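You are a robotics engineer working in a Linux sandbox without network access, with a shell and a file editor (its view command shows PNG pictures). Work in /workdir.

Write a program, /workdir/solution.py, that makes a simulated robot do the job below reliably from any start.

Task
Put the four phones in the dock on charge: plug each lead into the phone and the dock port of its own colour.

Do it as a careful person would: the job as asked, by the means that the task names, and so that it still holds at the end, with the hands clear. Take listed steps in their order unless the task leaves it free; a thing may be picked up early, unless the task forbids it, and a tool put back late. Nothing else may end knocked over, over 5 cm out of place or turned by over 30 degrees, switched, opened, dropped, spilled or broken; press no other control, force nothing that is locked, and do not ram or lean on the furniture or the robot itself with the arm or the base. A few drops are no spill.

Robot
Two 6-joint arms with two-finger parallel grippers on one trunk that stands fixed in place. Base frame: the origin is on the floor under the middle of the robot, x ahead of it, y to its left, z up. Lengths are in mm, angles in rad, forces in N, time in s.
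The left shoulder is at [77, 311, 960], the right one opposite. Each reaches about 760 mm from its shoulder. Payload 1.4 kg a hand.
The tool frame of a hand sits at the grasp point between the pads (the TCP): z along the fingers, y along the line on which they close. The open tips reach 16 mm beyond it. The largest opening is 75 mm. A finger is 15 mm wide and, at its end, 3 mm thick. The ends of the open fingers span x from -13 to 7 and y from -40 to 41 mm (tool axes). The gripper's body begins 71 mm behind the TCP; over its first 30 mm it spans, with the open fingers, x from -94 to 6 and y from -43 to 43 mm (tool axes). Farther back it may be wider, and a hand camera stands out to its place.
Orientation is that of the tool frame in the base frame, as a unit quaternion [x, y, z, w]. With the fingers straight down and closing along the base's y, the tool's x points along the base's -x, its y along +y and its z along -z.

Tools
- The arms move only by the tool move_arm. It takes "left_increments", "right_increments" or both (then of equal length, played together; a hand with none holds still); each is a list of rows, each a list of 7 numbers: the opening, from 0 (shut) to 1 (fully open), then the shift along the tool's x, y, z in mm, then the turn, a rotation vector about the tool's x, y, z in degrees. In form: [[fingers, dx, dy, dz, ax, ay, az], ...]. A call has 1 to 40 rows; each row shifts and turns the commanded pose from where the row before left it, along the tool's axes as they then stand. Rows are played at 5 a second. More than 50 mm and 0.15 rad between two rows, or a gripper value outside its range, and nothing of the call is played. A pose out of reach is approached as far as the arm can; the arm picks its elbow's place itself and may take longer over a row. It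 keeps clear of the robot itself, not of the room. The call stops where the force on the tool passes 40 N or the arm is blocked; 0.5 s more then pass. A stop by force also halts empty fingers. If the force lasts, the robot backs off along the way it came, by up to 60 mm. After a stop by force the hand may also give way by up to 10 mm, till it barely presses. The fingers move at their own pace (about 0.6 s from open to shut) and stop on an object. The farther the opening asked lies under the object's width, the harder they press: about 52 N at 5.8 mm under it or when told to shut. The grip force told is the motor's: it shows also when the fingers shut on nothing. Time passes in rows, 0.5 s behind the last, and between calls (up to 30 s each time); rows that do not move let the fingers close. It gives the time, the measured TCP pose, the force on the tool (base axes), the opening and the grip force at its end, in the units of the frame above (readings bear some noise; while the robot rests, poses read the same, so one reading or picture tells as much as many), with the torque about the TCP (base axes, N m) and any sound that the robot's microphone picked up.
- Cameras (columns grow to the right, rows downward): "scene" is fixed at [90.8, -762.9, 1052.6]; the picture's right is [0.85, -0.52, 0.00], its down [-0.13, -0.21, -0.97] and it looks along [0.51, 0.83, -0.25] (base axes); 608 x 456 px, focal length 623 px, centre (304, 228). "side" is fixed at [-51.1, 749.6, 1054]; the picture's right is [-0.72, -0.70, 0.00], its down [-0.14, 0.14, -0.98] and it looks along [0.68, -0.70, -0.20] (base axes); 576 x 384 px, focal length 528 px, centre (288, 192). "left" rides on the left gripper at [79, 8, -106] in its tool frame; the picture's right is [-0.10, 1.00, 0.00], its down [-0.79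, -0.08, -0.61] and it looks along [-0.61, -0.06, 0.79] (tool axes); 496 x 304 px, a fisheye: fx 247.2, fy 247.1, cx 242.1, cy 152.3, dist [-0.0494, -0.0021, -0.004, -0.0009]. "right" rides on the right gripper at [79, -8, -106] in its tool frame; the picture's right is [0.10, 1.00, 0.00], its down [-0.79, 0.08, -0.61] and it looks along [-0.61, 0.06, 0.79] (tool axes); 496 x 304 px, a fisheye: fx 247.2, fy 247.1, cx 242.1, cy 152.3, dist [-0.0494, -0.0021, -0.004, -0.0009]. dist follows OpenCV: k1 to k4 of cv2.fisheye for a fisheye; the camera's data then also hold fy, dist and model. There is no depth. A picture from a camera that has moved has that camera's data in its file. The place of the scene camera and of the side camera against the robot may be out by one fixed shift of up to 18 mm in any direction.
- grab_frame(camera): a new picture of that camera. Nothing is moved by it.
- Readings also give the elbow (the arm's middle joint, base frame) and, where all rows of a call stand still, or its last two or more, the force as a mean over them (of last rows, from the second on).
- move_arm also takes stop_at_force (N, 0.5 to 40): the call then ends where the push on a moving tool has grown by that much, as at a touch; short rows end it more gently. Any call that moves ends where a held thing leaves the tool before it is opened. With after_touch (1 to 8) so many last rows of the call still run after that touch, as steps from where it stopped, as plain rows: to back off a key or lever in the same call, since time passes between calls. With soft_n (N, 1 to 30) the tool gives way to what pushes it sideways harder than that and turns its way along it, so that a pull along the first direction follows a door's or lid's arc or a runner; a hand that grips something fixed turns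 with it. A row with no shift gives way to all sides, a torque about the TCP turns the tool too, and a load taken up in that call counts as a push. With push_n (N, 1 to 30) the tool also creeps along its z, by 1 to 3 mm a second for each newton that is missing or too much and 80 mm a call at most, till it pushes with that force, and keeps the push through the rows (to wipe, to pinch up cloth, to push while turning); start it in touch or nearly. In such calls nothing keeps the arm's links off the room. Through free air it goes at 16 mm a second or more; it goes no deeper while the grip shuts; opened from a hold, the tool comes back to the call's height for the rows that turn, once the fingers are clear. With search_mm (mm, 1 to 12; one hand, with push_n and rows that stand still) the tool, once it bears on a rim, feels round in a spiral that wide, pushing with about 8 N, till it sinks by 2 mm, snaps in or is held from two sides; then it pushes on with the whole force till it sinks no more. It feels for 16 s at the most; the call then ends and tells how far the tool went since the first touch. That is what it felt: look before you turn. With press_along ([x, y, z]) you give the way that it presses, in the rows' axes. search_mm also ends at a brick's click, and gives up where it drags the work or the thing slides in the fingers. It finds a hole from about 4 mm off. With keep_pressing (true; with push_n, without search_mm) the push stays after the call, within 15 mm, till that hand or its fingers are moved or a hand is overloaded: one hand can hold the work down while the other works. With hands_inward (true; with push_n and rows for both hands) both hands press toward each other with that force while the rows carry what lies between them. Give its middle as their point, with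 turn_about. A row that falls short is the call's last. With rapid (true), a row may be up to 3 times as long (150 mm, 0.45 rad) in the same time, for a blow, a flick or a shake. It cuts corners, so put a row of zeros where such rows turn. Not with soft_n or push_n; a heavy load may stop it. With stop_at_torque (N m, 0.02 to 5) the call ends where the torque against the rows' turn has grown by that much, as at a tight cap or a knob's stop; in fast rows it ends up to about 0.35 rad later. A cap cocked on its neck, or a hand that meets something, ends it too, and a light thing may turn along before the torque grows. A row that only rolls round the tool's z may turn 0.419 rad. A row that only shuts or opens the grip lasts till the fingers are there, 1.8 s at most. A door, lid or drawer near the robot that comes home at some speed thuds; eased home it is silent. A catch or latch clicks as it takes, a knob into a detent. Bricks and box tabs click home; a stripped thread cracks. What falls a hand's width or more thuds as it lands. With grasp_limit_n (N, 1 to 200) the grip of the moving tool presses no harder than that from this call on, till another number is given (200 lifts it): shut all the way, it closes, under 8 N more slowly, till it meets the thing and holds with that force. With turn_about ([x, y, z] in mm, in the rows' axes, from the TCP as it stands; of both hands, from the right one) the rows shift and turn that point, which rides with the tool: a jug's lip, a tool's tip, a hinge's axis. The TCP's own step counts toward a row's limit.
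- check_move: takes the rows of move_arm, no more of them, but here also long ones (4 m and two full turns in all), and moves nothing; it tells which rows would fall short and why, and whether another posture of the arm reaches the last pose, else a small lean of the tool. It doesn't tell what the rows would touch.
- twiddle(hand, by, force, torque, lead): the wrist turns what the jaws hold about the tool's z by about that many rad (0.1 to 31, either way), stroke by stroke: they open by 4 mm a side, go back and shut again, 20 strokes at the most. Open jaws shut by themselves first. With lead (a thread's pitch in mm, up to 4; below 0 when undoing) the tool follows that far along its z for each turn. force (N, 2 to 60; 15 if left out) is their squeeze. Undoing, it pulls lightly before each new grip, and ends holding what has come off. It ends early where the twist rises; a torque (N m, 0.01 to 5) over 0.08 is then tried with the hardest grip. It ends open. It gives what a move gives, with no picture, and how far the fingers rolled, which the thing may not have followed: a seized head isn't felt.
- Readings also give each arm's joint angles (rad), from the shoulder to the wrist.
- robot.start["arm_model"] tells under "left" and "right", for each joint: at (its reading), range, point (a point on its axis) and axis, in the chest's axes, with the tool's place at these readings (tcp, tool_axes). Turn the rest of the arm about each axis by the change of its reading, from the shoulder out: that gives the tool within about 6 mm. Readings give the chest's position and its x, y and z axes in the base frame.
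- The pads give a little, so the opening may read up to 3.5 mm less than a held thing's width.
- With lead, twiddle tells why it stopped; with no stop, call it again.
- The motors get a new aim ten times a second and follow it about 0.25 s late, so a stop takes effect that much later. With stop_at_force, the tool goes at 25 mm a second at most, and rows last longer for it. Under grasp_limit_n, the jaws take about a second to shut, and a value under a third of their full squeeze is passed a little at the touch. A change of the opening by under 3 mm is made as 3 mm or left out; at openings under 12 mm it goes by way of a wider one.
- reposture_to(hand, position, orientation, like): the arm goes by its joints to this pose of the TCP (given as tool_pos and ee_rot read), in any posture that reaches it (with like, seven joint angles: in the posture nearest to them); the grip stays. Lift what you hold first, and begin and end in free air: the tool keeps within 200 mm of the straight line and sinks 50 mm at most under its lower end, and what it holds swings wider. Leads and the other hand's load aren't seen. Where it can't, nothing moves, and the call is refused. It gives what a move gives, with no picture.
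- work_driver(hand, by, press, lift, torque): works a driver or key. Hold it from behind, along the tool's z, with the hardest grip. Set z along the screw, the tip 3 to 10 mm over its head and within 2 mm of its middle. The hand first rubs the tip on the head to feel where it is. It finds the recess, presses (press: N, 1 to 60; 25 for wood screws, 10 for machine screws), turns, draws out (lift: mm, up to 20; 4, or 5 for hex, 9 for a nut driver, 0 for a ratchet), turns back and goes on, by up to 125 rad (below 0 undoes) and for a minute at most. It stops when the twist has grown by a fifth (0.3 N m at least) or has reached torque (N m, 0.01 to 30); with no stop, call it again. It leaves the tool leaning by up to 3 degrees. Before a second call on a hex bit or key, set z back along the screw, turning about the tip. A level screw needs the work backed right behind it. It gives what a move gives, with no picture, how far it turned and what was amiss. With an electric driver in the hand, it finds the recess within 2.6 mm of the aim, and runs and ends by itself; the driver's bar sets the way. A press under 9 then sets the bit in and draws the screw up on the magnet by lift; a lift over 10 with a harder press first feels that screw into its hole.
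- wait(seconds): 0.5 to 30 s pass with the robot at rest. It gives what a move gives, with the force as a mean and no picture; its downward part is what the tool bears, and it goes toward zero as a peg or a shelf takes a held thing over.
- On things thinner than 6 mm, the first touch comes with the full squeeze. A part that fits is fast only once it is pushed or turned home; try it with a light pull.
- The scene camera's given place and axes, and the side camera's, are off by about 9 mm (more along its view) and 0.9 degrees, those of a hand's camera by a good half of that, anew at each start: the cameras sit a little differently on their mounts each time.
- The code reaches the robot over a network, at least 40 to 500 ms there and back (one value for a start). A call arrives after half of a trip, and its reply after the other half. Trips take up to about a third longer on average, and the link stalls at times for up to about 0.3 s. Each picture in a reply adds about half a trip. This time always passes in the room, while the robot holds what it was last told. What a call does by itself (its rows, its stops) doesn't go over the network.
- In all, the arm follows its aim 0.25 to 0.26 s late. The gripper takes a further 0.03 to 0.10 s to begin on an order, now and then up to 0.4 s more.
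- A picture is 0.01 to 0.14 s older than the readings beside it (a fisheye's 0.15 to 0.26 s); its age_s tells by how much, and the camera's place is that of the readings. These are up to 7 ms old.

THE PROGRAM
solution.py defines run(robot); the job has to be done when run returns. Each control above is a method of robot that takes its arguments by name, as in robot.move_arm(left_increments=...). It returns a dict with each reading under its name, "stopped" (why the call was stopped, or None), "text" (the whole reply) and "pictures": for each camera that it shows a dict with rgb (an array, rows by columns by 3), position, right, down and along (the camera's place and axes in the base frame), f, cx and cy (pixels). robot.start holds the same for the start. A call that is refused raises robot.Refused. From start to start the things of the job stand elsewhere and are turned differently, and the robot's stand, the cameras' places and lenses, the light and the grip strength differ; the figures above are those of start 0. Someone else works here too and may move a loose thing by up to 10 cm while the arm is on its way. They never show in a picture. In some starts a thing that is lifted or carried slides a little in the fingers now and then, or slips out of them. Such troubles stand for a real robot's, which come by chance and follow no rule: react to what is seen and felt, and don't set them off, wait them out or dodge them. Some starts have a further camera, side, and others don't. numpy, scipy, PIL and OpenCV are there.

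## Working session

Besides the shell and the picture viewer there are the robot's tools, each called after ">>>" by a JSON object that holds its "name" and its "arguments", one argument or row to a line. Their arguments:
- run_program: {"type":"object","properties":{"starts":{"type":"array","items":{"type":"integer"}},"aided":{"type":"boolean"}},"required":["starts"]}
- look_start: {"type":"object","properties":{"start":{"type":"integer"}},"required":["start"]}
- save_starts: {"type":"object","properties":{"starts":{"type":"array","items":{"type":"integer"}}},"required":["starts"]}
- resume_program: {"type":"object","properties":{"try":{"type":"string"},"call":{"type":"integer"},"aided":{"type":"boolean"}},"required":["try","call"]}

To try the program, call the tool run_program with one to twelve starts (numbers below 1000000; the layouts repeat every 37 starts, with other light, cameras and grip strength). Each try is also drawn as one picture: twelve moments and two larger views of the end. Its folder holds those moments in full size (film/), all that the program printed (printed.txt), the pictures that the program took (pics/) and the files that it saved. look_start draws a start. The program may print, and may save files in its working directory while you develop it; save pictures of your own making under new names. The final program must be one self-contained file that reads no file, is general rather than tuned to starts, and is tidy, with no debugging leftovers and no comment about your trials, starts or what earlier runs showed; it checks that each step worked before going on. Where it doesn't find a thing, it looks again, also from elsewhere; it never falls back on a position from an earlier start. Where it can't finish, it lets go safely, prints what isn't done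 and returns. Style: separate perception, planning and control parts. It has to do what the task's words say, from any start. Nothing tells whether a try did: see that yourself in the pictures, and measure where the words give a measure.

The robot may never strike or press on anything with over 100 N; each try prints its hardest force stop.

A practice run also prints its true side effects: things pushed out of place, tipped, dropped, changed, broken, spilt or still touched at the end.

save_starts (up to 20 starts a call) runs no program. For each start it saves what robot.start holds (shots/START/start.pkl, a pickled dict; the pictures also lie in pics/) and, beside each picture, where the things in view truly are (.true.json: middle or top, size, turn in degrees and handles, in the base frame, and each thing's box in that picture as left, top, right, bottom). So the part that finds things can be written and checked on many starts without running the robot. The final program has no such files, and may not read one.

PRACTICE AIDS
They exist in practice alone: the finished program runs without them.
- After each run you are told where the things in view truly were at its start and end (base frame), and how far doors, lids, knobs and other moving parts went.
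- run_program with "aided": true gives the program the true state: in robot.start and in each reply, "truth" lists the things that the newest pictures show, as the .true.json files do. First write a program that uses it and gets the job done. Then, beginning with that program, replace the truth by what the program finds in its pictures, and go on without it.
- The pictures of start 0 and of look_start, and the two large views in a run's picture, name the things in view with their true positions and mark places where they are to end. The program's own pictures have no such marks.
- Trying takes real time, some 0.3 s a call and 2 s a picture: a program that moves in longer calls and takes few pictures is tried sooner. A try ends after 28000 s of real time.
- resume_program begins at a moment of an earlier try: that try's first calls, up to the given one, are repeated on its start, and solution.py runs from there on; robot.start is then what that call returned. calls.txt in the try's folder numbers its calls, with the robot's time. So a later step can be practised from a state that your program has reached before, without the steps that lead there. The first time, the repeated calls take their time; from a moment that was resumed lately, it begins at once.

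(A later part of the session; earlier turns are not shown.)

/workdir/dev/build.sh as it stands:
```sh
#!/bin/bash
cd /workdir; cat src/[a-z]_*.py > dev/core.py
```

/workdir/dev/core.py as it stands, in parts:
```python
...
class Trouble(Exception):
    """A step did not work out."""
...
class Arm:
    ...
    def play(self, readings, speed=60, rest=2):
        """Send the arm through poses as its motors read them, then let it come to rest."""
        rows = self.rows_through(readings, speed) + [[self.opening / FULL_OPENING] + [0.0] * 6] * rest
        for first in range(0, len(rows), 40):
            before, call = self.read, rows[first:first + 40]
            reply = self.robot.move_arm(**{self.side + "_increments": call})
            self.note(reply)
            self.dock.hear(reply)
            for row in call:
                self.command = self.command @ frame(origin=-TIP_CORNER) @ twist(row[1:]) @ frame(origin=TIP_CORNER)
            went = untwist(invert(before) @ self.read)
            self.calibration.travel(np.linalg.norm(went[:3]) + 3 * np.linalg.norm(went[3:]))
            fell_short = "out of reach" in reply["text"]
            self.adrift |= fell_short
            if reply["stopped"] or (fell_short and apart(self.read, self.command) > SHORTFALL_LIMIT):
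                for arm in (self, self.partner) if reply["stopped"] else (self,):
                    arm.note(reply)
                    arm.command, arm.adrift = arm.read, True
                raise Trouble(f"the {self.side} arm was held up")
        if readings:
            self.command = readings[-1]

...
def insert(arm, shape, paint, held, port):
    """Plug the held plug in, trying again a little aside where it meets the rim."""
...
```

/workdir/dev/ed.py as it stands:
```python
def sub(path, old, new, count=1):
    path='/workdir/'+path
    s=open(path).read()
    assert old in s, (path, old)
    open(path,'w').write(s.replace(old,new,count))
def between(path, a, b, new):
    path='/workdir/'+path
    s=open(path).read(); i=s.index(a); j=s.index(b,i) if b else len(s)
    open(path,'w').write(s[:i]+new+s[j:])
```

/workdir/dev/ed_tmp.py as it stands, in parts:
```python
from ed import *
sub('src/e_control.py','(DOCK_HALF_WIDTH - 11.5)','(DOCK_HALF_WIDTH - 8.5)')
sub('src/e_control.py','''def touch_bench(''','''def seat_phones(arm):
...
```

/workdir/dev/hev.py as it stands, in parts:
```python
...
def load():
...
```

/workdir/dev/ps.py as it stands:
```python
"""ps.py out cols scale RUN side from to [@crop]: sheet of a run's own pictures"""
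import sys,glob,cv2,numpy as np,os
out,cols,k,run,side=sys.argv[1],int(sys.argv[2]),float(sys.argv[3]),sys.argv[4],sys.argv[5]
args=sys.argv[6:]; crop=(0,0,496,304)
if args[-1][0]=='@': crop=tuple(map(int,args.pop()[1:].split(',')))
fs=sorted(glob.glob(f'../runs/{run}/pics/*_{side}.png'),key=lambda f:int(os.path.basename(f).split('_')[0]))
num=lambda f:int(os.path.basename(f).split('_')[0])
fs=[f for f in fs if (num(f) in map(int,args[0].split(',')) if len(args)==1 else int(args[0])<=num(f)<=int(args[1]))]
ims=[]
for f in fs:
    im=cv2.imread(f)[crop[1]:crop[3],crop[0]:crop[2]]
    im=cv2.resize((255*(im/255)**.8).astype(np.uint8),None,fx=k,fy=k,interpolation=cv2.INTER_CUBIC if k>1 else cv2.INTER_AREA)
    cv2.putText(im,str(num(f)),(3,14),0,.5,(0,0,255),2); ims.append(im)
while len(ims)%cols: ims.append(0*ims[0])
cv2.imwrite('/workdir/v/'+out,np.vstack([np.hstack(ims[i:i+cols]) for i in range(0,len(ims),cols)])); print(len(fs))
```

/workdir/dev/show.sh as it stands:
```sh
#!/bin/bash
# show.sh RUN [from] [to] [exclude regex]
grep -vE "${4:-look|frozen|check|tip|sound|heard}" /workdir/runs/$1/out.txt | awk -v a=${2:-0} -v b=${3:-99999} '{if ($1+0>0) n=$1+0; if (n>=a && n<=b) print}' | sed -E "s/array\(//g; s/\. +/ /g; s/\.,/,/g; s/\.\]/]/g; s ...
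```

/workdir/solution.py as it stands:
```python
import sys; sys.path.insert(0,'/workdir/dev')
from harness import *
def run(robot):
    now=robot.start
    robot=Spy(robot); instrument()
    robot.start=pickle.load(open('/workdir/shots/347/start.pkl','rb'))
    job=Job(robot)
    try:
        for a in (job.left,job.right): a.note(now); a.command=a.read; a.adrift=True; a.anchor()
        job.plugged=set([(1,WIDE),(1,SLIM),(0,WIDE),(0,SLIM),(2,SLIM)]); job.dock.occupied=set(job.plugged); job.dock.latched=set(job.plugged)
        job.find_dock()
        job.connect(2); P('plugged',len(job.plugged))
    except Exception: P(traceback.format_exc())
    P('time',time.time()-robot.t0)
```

>>> {"name": "resume_program", "arguments": {
  "try": "088_start347",
  "call": 682,
  "aided": true
}}

```text
start 347: the program ran to its end; ended at 1421 s after 182 calls; force stops 0; side effects: none; picture: runs/091_start347/film.png
truly, at the start (base frame, mm): yellow lead middle [356.0, 498.0, 722.0]; wide yellow plug middle [418.0, 560.0, 724.0], turned -59.0 degrees; slim yellow plug middle [440.0, 524.0, 724.0], turned -59.0 degrees; purple lead middle [415.0, 446.0, 722.0]; wide purple plug middle [499.0, 473.0, 724.0], turned -86.0 degrees; slim purple plug middle [502.0, 431.0, 724.0], turned -86.0 degrees; green lead middle [463.0, -69.0, 722.0]; wide green plug middle [545.0, -31.0, 724.0], turned -86.0 degrees; slim green plug middle [548.0, -73.0, 724.0], turned -86.0 degrees; orange lead middle [350.0, -202.0, 722.0]; wide orange plug middle [418.0, -146.0, 724.0], turned -64.0 degrees; slim orange plug middle [437.0, -183.0, 724.0], turned -64.0 degrees; yellow phone middle [427.0, 268.0, 771.0], turned -91.0 degrees; purple phone middle [425.0,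 186.0, 771.0], turned -91.0 degrees; orange phone middle [420.0, 22.0, 771.0], turned -91.0 degrees; green phone middle [422.0, 104.0, 771.0], turned -91.0 degrees
truly, at the end (base frame, mm): yellow lead middle [285.0, 288.0, 738.0]; wide yellow plug middle [365.0, 317.0, 742.0], turned -88.0 degrees; slim yellow plug middle [368.0, 276.0, 771.0], turned -87.0 degrees; purple lead middle [289.0, 206.0, 738.0]; wide purple plug middle [369.0, 236.0, 742.0], turned -88.0 degrees; slim purple plug middle [371.0, 195.0, 771.0], turned -88.0 degrees; green lead middle [349.0, 72.0, 737.0]; wide green plug middle [376.0, 71.0, 742.0], turned -87.0 degrees; slim green plug middle [375.0, 113.0, 771.0], turned -87.0 degrees; orange lead middle [350.0, -202.0, 722.0]; wide orange plug middle [418.0, -146.0, 724.0], turned -64.0 degrees; slim orange plug middle [437.0, -183.0, 724.0], turned -64.0 degrees; orange phone middle [459.0, 33.0, 771.0], turned -87.0 degrees; green phone middle [457.0, 117.0, 771.0], turned -87.0 degrees; charging dock middle [458.0, 157.0, 748.0], turned -87.0 degrees; purple phone middle [453.0, 198.0, 771.0], turned -88.0 degrees
truly, parts that move: curing lamp key slides from 0 (shut) to 2 (open) mm: -0 at the start, -0 to -0 on the way, -0 at the end
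```

```bash
cd /workdir; bash dev/show.sh 091_start347 0 9999 "look|frozen|check"
```

```text
30 located left [381.4 158.7 713.7 2.7 -0 0.7 0.4 -0.1 0.5 -1.4] [0.9 0.7 -6 ]
50 located right [383.1 154.5 718.2 1.3 -0.5 0.6 0.3 0.9 -0.8 -2.3] [2.1 -2.3 -4.3]
== connect 2 t 32
52 takers llllrrrr
 55 plugs green [(wide, [-12, -289, 4, -88], 0.88, 310)]
 56 grip [-12 -267 0 -76 -23 0] 34.0
 58 plugs green [(wide, [-7, -299, 3, -89], 0.82, 187)]
 58 plan grip wide fussy None
 62 plan shift wide fussy [-8 -277 2 -89 8 -0] 25.0 [-20 -291 2 -55 8 -0]
 64 plugs green [(wide, [-7, -297, 3, -89], 0.81, 178)]
 69 touch [-8.1 -272.8 0.7 -88.9 7.9 -0.4] aim [-7.6 -272.8] [-3.1 -2 6.8]
71 picked wide w 14.8 [1.1 -1 0.1] (0.94, 0.94)
 78 touch [-20.4 -290.5 0.8 -54.9 8 -0.2] aim [-20 -290.8] [0 -0.6 5.8]
80 put down [-20 -290.8 1.5 -55 8 -0 ]
 85 plugs green [(wide, [-21, -301, 4, -87], 0.92, 315)]
 85 plan grip wide fussy None
 89 plan shift wide fussy [-22 -279 0 -87 -6 0] 25.0 [-34 -293 -0 -55 -6 -0]
 91 plugs green [(wide, [-17, -309, 4, -87], 0.88, 187)]
 98 touch [-18.5 -284.4 -0.2 -86.6 -5.9 -0.2] aim [-18.2 -284.9] [-0.5 0.1 5.2]
 106 touch [-17.3 -286.7 0.1 -86.3 -5.9 0.3] aim [-18 -287.3] [-1.2 -0.8 0.7]
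108 picked wide w 14.8 [0.2 -1 -0.1] (1.0, 1.0)
 115 touch [-34.1 -291.8 0.1 -54.8 -5.8 0 ] aim [-33.6 -292.7] [0.2 0 2 ]
117 put down [-33.6 -292.7 -0 -55 -6 -0 ]
 122 plugs green [(wide, [-37, -303, 4, -92], 0.9, 324)]
 123 grip [-36 -281 0 -68 -30 0] 38.0
 125 plugs green [(wide, [-34, -307, 4, -94], 0.78, 186)]
 132 touch [-32.2 -282.3 0.2 -69.7 -30.1 -0.1] aim [-32.7 -282.1] [-0.1 1.9 6.5]
 138 touch [-33.6 -284.7 0.8 -70.2 -30.1 -0.2] aim [-33.7 -284.7] [-0.4 -0.1 3.2]
140 picked wide w 14.8 [-1.8 -1 0.1] (0.83, 0.83)
 142 carry [[-25, -306, 72], [-23, -123, 72], [-23, -123, 22]]
150 hold [66.8 84.1 50.3 -0 -9.4 0.6] [-1.2 0.1 26.4]
 151 in hand [0.4 0.9 0 ] ([-35, -124, 23], -1, 91)
 158 lined up [-2.4 0.3 0 -0.1 0.1 0.2] (89, 0.97) [-1.6 -2.8 1.5] ([-23, -81, 21], 0, 91)
 160 tip~ [-0.8 0.6 0.1] F [-2.6 -1.3 2.7]
 162 tip~ [-0.1 0.3 -0.2] F [-5.1 -1.2 3.8]
 164 tip~ [0.6 -0.6 -0.4] F [-7.1 -3.7 6.3]
 166 tip [1 0.2 0.3 0.4 -0.3 -0.1] F [-7.9 2.4 3.5] ([-20, -81, 21], 0, 91)
 168 tip [2.9 -0.1 0.5 0.1 -0.3 -0.3] F [-15.5 -1.9 1.6] ([-18, -81, 22], 0, 91)
 169 heard: snap
 170 pushed True [-3.6 1.4 7.5] ([-14, -82, 22], 0, 91)
182 seated wide green -0.5 (0.74, 0.84) {wide: ([-14, -82, 22], 0, 90), slim: ([-13, -40, 51], 0, 91)}
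plugged 6
time 176.45725393295288
```

```bash
cd /workdir; cat > dev/map.py <<'X'
"""map.py RUN: call, time, picture, and the tool's pose from the picture's data"""
import sys,glob,json,os,numpy as np
run=sys.argv[1]; lo,hi=(int(a) for a in sys.argv[2:4])
calls=[l.split() for l in open(f'/workdir/runs/{run}/calls.txt')]
grabs=[c for c in calls if c[3]=='grab_frame']
fs=sorted([f for f in glob.glob(f'/workdir/runs/{run}/pics/*.png') if not os.path.basename(f).startswith('000')],key=lambda f:int(os.path.basename(f).split('_')[0]))
print(len(grabs),len(fs))
for c,f in zip(grabs,fs):
    if lo<=int(c[0])<=hi:
        d=json.load(open(f[:-4]+'.json')); print(c[0],c[1],os.path.basename(f),np.round(d['position']),np.round(d['along'],2))
X
python3 dev/map.py 088_start347 525 640; sed -n 520,600p runs/088_start347/calls.txt | awk '{printf "%s@%s:%s ", $1,$2,substr($4,1,2)}' | fold -w 200
```

```text
216 216
531 892.7 584_right.png [342.  58. 852.] [ 0.61  0.74 -0.27]
536 901.6 589_left.png [207. 358. 807.] [ 0.93 -0.   -0.38]
539 906.2 592_left.png [217. 316. 805.] [ 0.93 -0.   -0.36]
543 910.5 596_left.png [220. 316. 805.] [ 0.93 -0.   -0.37]
552 922.2 606_left.png [227. 317. 804.] [ 0.93 -0.   -0.36]
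554 924.8 608_left.png [229. 316. 805.] [ 0.93 -0.01 -0.36]
556 927.3 610_left.png [232. 316. 805.] [ 0.93 -0.01 -0.36]
558 929.3 612_left.png [232. 317. 805.] [ 0.93 -0.   -0.36]
572 961.3 626_left.png [325. 322. 970.] [ 0.4  -0.03 -0.91]
577 968.3 632_right.png [ 351. -131.  990.] [ 0.64  0.06 -0.76]
580 973.2 635_right.png [396. -85. 967.] [ 0.82  0.07 -0.57]
586 980.9 641_right.png [ 367. -102.  819.] [ 0.85  0.41 -0.33]
605 1016.1 660_right.png [ 352. -130.  990.] [ 0.64  0.06 -0.77]
608 1021.0 664_right.png [396. -86. 966.] [ 0.82  0.07 -0.57]
619 1030.4 675_right.png [416. -84. 818.] [ 0.93  0.1  -0.35]
628 1041.7 684_right.png [412. -83. 788.] [ 0.93  0.09 -0.35]
635 1051.4 691_right.png [415. -84. 789.] [ 0.93  0.11 -0.36]
520@869.0:mo 521@870.2:mo 522@871.5:mo 523@871.9:gr 524@873.9:mo 525@876.4:mo 526@876.8:ch 527@885.6:mo 528@886.7:mo 529@887.1:ch 530@892.4:mo 531@892.7:gr 532@894.4:mo 533@896.3:mo 534@898.8:mo 535@9
01.2:mo 536@901.6:gr 537@902.2:ch 538@905.8:mo 539@906.2:gr 540@907.7:mo 541@908.9:mo 542@910.2:mo 543@910.5:gr 544@912.0:mo 545@913.2:mo 546@914.5:mo 547@915.8:mo 548@917.0:mo 549@918.3:mo 550@919.5:
mo 551@921.8:mo 552@922.2:gr 553@924.4:mo 554@924.8:gr 555@926.9:mo 556@927.3:gr 557@928.9:mo 558@929.3:gr 559@931.4:mo 560@936.2:mo 561@938.9:mo 562@943.0:mo 563@943.4:ch 564@945.4:mo 565@945.8:ch 56
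6@950.6:mo 567@953.7:mo 568@954.0:ch 569@956.5:mo 570@956.9:ch 571@960.9:mo 572@961.3:gr 573@962.0:ch 574@964.7:mo 575@965.0:ch 576@967.9:mo 577@968.3:gr 578@970.4:ch 579@972.8:mo 580@973.2:gr 581@975
.2:ch 582@975.8:ch 583@976.1:ch 584@976.5:ch 585@980.5:mo 586@980.9:gr 587@983.7:mo 588@985.0:mo 589@986.3:mo 590@987.5:mo 591@989.2:mo 592@995.2:mo 593@997.3:mo 594@998.8:mo 595@1000.1:mo 596@1001.3:
mo 597@1002.6:mo 598@1003.8:mo 599@1005.5:mo 600@1007.9:mo 
```

```bash
cd /workdir; python3 dev/map.py 088_start347 60 300 | cut -c1-90; echo; python3 dev/map.py 088_start348 60 420 | cut -c1-90
```

```text
216 216
62 96.6 076_right.png [ 488. -111.  898.] [ 0.01  0.81 -0.58]
67 103.9 082_right.png [ 486. -138.  877.] [ 0.01  0.82 -0.57]
107 167.5 130_left.png [243. 255. 983.] [ 0.68 -0.07 -0.73]
112 176.4 136_left.png [ 230.   98. 1020.] [ 0.79 -0.07 -0.61]
115 183.1 140_left.png [280. 442. 967.] [ 0.61  0.02 -0.79]
118 187.3 143_left.png [248. 236. 980.] [ 0.67  0.02 -0.74]
121 190.7 146_left.png [250. 171. 949.] [ 0.8   0.03 -0.6 ]
124 194.3 150_left.png [248. 159. 903.] [ 0.82  0.33 -0.46]
127 199.6 153_left.png [254. 371. 930.] [ 0.69 -0.29 -0.66]
132 207.2 159_right.png [ 228.  -99. 1019.] [ 0.79  0.06 -0.61]
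135 212.2 162_right.png [ 343. -162.  983.] [ 0.61  0.07 -0.79]
138 216.5 165_right.png [271.  36. 993.] [ 0.71  0.08 -0.7 ]
141 219.9 169_right.png [251. 106. 947.] [ 0.82  0.11 -0.56]
144 223.6 172_right.png [248. 115. 905.] [ 0.88 -0.19 -0.44]
147 228.4 175_right.png [292. -92. 933.] [ 0.65  0.4  -0.65]
152 237.2 181_left.png [206. 219. 864.] [ 0.92  0.04 -0.38]
165 263.1 196_right.png [216.  51. 867.] [ 0.93  0.12 -0.36]
178 288.6 210_left.png [ 229.   98. 1020.] [ 0.79 -0.06 -0.61]
181 295.2 214_left.png [281. 438. 966.] [ 0.61  0.02 -0.79]
184 299.4 217_left.png [248. 233. 980.] [ 0.67  0.02 -0.74]
187 302.8 220_left.png [250. 171. 948.] [ 0.8   0.02 -0.6 ]
190 306.4 223_left.png [248. 160. 904.] [ 0.82  0.34 -0.46]
193 311.6 227_left.png [255. 371. 930.] [ 0.69 -0.28 -0.67]
198 319.1 232_right.png [ 229.  -99. 1018.] [ 0.79  0.06 -0.61]
201 324.1 235_right.png [ 344. -159.  984.] [ 0.61  0.08 -0.79]
204 328.3 239_right.png [272.  40. 995.] [ 0.71  0.08 -0.7 ]
207 331.7 242_right.png [246. 106. 943.] [ 0.84  0.1  -0.53]
210 335.2 245_right.png [248. 116. 905.] [ 0.88 -0.19 -0.44]
213 340.0 248_right.png [289. -92. 930.] [ 0.65  0.4  -0.64]
234 354.6 270_left.png [228. 180. 864.] [ 0.92  0.03 -0.38]
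256 396.4 294_left.png [218. 219. 862.] [ 0.92  0.04 -0.38]
269 422.8 308_right.png [227.  52. 866.] [ 0.93  0.12 -0.35]
282 448.5 322_left.png [ 229.   97. 1021.] [ 0.79 -0.06 -0.61]
285 455.0 326_left.png [309. 450. 966.] [ 0.62 -0.01 -0.79]
288 459.3 329_left.png [266. 249. 981.] [ 0.68 -0.01 -0.74]
291 462.5 332_left.png [262. 182. 948.] [ 0.8  -0.01 -0.6 ]
294 466.0 335_left.png [260. 172. 904.] [ 0.84  0.29 -0.46]
297 471.2 338_left.png [275. 381. 929.] [ 0.68 -0.31 -0.66]

186 186
66 79.1 078_right.png [ 486. -216.  891.] [-0.01  0.74 -0.67]
100 126.9 119_left.png [ 229.   97. 1020.] [ 0.79 -0.06 -0.61]
103 131.9 123_left.png [267. 347. 974.] [ 0.61  0.01 -0.79]
106 135.2 126_left.png [231. 143. 986.] [ 0.68  0.01 -0.74]
109 137.5 129_left.png [220.  88. 948.] [ 0.81 -0.01 -0.59]
112 140.2 133_left.png [223.  78. 905.] [ 0.84  0.29 -0.46]
115 144.4 136_left.png [232. 287. 929.] [ 0.69 -0.32 -0.65]
120 150.4 142_right.png [ 228.  -95. 1018.] [ 0.79  0.06 -0.61]
123 154.7 145_right.png [ 310. -232.  980.] [ 0.61  0.05 -0.79]
126 157.9 148_right.png [249. -30. 991.] [ 0.67  0.07 -0.74]
129 160.6 152_right.png [226.  32. 949.] [ 0.81  0.09 -0.58]
132 163.2 155_right.png [223.  35. 906.] [ 0.87 -0.2  -0.44]
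135 167.3 159_right.png [ 262. -170.  930.] [ 0.66  0.4  -0.64]
142 174.5 166_left.png [193. 140. 864.] [ 0.93 -0.   -0.36]
155 195.9 181_right.png [192. -26. 864.] [ 0.93  0.11 -0.35]
168 216.7 196_left.png [ 227.   96. 1018.] [ 0.79 -0.06 -0.61]
171 221.8 200_left.png [270. 351. 971.] [ 0.61  0.   -0.79]
174 225.1 203_left.png [229. 145. 988.] [ 0.68  0.01 -0.74]
177 227.5 206_left.png [222.  88. 949.] [ 0.8  -0.02 -0.6 ]
180 230.1 209_left.png [222.  76. 906.] [ 0.84  0.3  -0.46]
183 234.4 213_left.png [236. 289. 928.] [ 0.69 -0.33 -0.65]
188 240.4 218_right.png [ 227.  -95. 1020.] [ 0.79  0.06 -0.61]
191 244.8 221_right.png [ 310. -231.  979.] [ 0.61  0.05 -0.79]
194 248.1 225_right.png [250. -30. 991.] [ 0.67  0.06 -0.74]
197 250.5 228_right.png [226.  28. 947.] [ 0.8   0.1  -0.59]
200 253.2 231_right.png [225.  37. 908.] [ 0.87 -0.2  -0.45]
203 257.3 234_right.png [ 264. -167.  932.] [ 0.66  0.39 -0.65]
240 267.5 272_left.png [201.  83. 868.] [ 0.93 -0.01 -0.38]
260 301.2 294_left.png [208. 141. 864.] [ 0.93 -0.01 -0.37]
273 323.2 308_right.png [217. -25. 867.] [ 0.93  0.11 -0.36]
286 344.7 323_left.png [ 228.   97. 1019.] [ 0.79 -0.06 -0.61]
289 349.8 326_left.png [319. 367. 972.] [ 0.62 -0.06 -0.79]
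292 353.1 329_left.png [259. 164. 987.] [ 0.67 -0.06 -0.74]
295 355.4 332_left.png [248. 112. 948.] [ 0.8  -0.09 -0.59]
298 358.0 335_left.png [248. 101. 903.] [ 0.86  0.21 -0.46]
301 362.3 338_left.png [280. 308. 930.] [ 0.66 -0.38 -0.65]
306 368.3 344_right.png [ 229.  -97. 1020.] [ 0.79  0.07 -0.61]
309 372.5 347_right.png [ 299. -217.  984.] [ 0.61 -0.01 -0.79]
312 375.8 350_right.png [262. -15. 998.] [ 0.67 -0.   -0.74]
315 378.3 353_right.png [250.  49. 948.] [ 0.81  0.02 -0.59]
318 380.9 356_right.png [245.  58. 908.] [ 0.85 -0.28 -0.45]
321 385.0 360_right.png [ 263. -153.  932.] [ 0.69  0.34 -0.64]
334 390.9 373_left.png [338. 363. 988.] [ 0.64 -0.08 -0.77]
340 395.8 379_left.png [365. 292. 879.] [ 0.54  0.04 -0.84]
347 402.5 386_left.png [364. 293. 850.] [ 0.53  0.02 -0.85]
352 408.1 392_left.png [367. 294. 851.] [ 0.51  0.02 -0.86]
365 424.6 405_left.png [336. 360. 988.] [ 0.63 -0.07 -0.77]
368 430.3 409_left.png [293. 292. 816.] [ 0.93  0.11 -0.34]
377 439.1 418_left.png [294. 291. 789.] [ 0.93  0.11 -0.36]
387 477.7 429_right.png [343. -93. 897.] [ 0.76  0.03 -0.65]
394 485.5 437_left.png [206. 121. 820.] [ 0.92 -0.09 -0.37]
397 488.4 440_left.png [216. 120. 837.] [ 0.93 -0.09 -0.36]
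401 491.5 444_left.png [219. 121. 838.] [ 0.92 -0.09 -0.38]
405 494.9 448_left.png [219. 120. 839.] [ 0.92 -0.09 -0.37]
413 503.1 456_left.png [224. 121. 839.] [ 0.92 -0.09 -0.37]
415 505.0 458_left.png [227. 120. 839.] [ 0.93 -0.08 -0.37]
```

```bash
cd /workdir; python3 dev/map.py 088_start348 0 66 | cut -c1-80 | tail -5; python3 dev/map.py 088_start348 420 1000 | awk '{z=$6+0; if (z>940 || $7+0>940) print}' | cut -c1-80; sed -n 62,107p runs/088_start347/calls.txt | awk '{printf "%s@%s:%s ", $1,$2,substr($4,1,2)}' | fold -w 200
```

```text
48 56.0 057_left.png [298. 337. 984.] [ 0.64 -0.06 -0.77]
53 61.7 063_right.png [ 303. -234.  990.] [ 0.64  0.04 -0.76]
56 65.0 066_right.png [ 303. -233.  988.] [ 0.63  0.03 -0.77]
59 71.9 070_right.png [ 484. -192.  910.] [-0.01  0.74 -0.67]
66 79.1 078_right.png [ 486. -216.  891.] [-0.01  0.74 -0.67]
429 527.2 473_left.png [321. 122. 970.] [ 0.4  -0.09 -0.91]
432 529.7 476_left.png [312. 194. 993.] [ 0.39 -0.08 -0.92]
490 609.6 537_left.png [321. 163. 970.] [ 0.4  -0.09 -0.91]
493 613.0 540_left.png [337. 363. 988.] [ 0.63 -0.08 -0.77]
558 717.4 608_left.png [322. 205. 968.] [ 0.41 -0.08 -0.91]
561 719.9 611_left.png [314. 277. 992.] [ 0.41 -0.08 -0.91]
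625 810.2 677_left.png [322. 246. 968.] [ 0.41 -0.08 -0.91]
630 815.6 682_right.png [ 319. -205.  990.] [ 0.64  0.02 -0.76]
651 841.3 704_left.png [259. 182. 984.] [ 0.69 -0.09 -0.72]
656 846.9 709_right.png [ 321. -208.  988.] [ 0.64  0.02 -0.77]
712 941.6 767_right.png [309.  -6. 966.] [ 0.47  0.04 -0.88]
715 943.9 770_right.png [305. -41. 994.] [ 0.41  0.04 -0.91]
753 991.0 809_right.png [302. -38. 992.] [ 0.42  0.04 -0.91]
841 1101.9 899_right.png [295.  36. 962.] [ 0.55  0.04 -0.84]
844 1105.6 902_right.png [ 321. -209.  990.] [ 0.63  0.02 -0.78]
902 1206.6 961_right.png [311. -91. 968.] [ 0.42  0.04 -0.91]
905 1209.0 965_right.png [ 301. -122.  991.] [ 0.41  0.04 -0.91]
969 1293.0 1030_right.png [314. -49. 968.] [ 0.42  0.04 -0.91]
974 1300.0 1035_left.png [324. 204. 970.] [ 0.41 -0.09 -0.91]
977 1302.3 1038_left.png [323. 246. 970.] [ 0.4  -0.09 -0.91]
980 1305.2 1041_left.png [321. 123. 970.] [ 0.39 -0.09 -0.91]
983 1307.5 1044_left.png [316. 161. 967.] [ 0.4  -0.08 -0.91]
988 1315.2 1049_right.png [294.  32. 961.] [ 0.55  0.05 -0.83]
991 1317.5 1052_right.png [304.  -9. 966.] [ 0.47  0.04 -0.88]
994 1319.8 1055_right.png [312. -51. 968.] [ 0.42  0.04 -0.91]
997 1322.1 1058_right.png [312. -92. 969.] [ 0.4   0.04 -0.91]
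62@96.6:gr 63@99.7:mo 64@101.0:mo 65@102.2:mo 66@103.5:mo 67@103.9:gr 68@105.9:mo 69@107.2:mo 70@108.5:mo 71@109.7:mo 72@111.0:mo 73@112.2:mo 74@113.7:mo 75@115.2:mo 76@116.7:mo 77@118.1:mo 78@119.8:m
o 79@121.2:mo 80@122.9:mo 81@124.4:mo 82@125.9:mo 83@127.3:mo 84@128.8:mo 85@130.5:mo 86@132.1:mo 87@133.6:mo 88@135.3:mo 89@136.8:mo 90@138.5:mo 91@139.9:mo 92@141.6:mo 93@143.1:mo 94@144.7:mo 95@146
.2:mo 96@147.5:mo 97@149.4:mo 98@150.4:re 99@154.3:mo 100@154.6:ch 101@156.7:mo 102@157.1:ch 103@162.5:mo 104@163.5:re 105@163.9:ch 106@167.2:mo 107@167.5:gr 
```

```bash
cd /workdir; python3 dev/map.py 088_start348 625 720 | cut -c1-80; sed -n 628,660p runs/088_start348/calls.txt | awk '{printf "%s@%s:%s ", $1,$2,substr($4,1,2)}' | fold -w 200; cd dev; python3 ps.py a348.png 3 0.9 088_start348 right 680 730
```

```text
186 186
625 810.2 677_left.png [322. 246. 968.] [ 0.41 -0.08 -0.91]
630 815.6 682_right.png [ 319. -205.  990.] [ 0.64  0.02 -0.76]
633 820.7 685_right.png [ 435. -130.  819.] [ 0.93 -0.04 -0.35]
640 827.2 692_right.png [ 429. -121.  788.] [ 0.94 -0.07 -0.34]
651 841.3 704_left.png [259. 182. 984.] [ 0.69 -0.09 -0.72]
656 846.9 709_right.png [ 321. -208.  988.] [ 0.64  0.02 -0.77]
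659 852.0 712_right.png [ 433. -131.  818.] [ 0.93 -0.08 -0.36]
666 858.7 719_right.png [ 430. -122.  789.] [ 0.93 -0.13 -0.35]
676 897.3 730_left.png [348. 163. 898.] [ 0.75 -0.09 -0.66]
681 903.0 735_right.png [193. -41. 808.] [ 0.94  0.02 -0.35]
684 906.5 738_right.png [204.   1. 807.] [ 0.94  0.02 -0.34]
686 907.7 740_right.png [206.   1. 806.] [ 0.94  0.02 -0.34]
696 917.9 750_right.png [214.   0. 807.] [ 0.94  0.01 -0.34]
698 919.9 752_right.png [218.  -0. 807.] [ 0.94  0.   -0.34]
712 941.6 767_right.png [309.  -6. 966.] [ 0.47  0.04 -0.88]
715 943.9 770_right.png [305. -41. 994.] [ 0.41  0.04 -0.91]
628@813.3:ch 629@815.5:mo 630@815.6:gr 631@817.2:ch 632@820.6:mo 633@820.7:gr 634@821.1:ch 635@823.1:mo 636@824.1:mo 637@825.1:mo 638@826.1:mo 639@827.1:mo 640@827.2:gr 641@828.9:mo 642@831.1:mo 643@8
31.2:ch 644@833.2:mo 645@834.0:re 646@834.1:ch 647@837.3:mo 648@838.1:re 649@838.2:ch 650@841.2:mo 651@841.3:gr 652@841.5:ch 653@844.5:mo 654@844.6:ch 655@846.8:mo 656@846.9:gr 657@848.4:ch 658@851.8:
mo 659@852.0:gr 660@852.5:ch 6
```

View /workdir/v/a348.png

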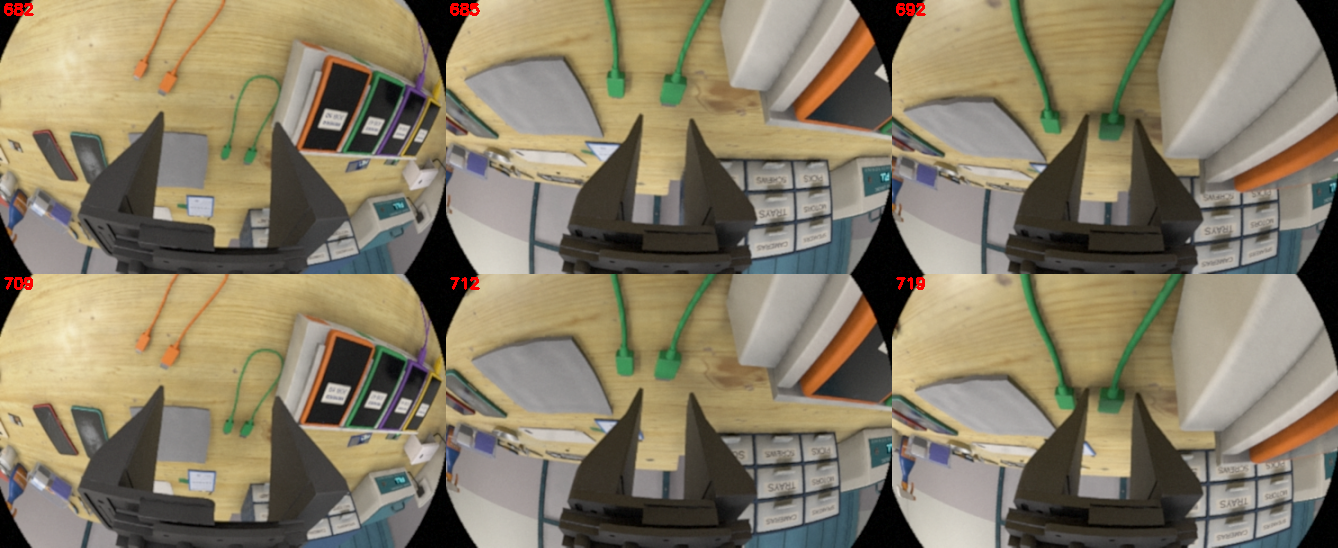

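```bash
cd /workdir; cat > /tmp/e.py <<'X'
import sys; sys.path.insert(0,'/workdir/dev')
from ed import sub
sub('src/e_control.py','''raise Trouble(f"the {self.side} arm was held up")''','''raise Trouble(f"the {self.side} arm stopped short ({reply['stopped'] or 'out of reach'})")''')
X
python3 /tmp/e.py; bash dev/build.sh; cp dev/core.py solution.py; python3 -m py_compile solution.py; grep -h '!!' runs/08[0-9]*/out.txt | cut -c1-160 | sed -E 's/[0-9]+//g' | sort | uniq -c | sort -rn | head
```

```text
      2    !!  stopped in row  (right hand): the held thing left the tool; the commanded pose is now the measured one []
      1    !!  stopped in row  (left hand): the force on the tool passed its limit at  N (the readings are from after the stop); the commanded pose is now the mea
      1    !!  None ["right hand out of reach, approached as far as the arm can: row  (row : the arm can't take that pose from this posture; short by . mm and .
```

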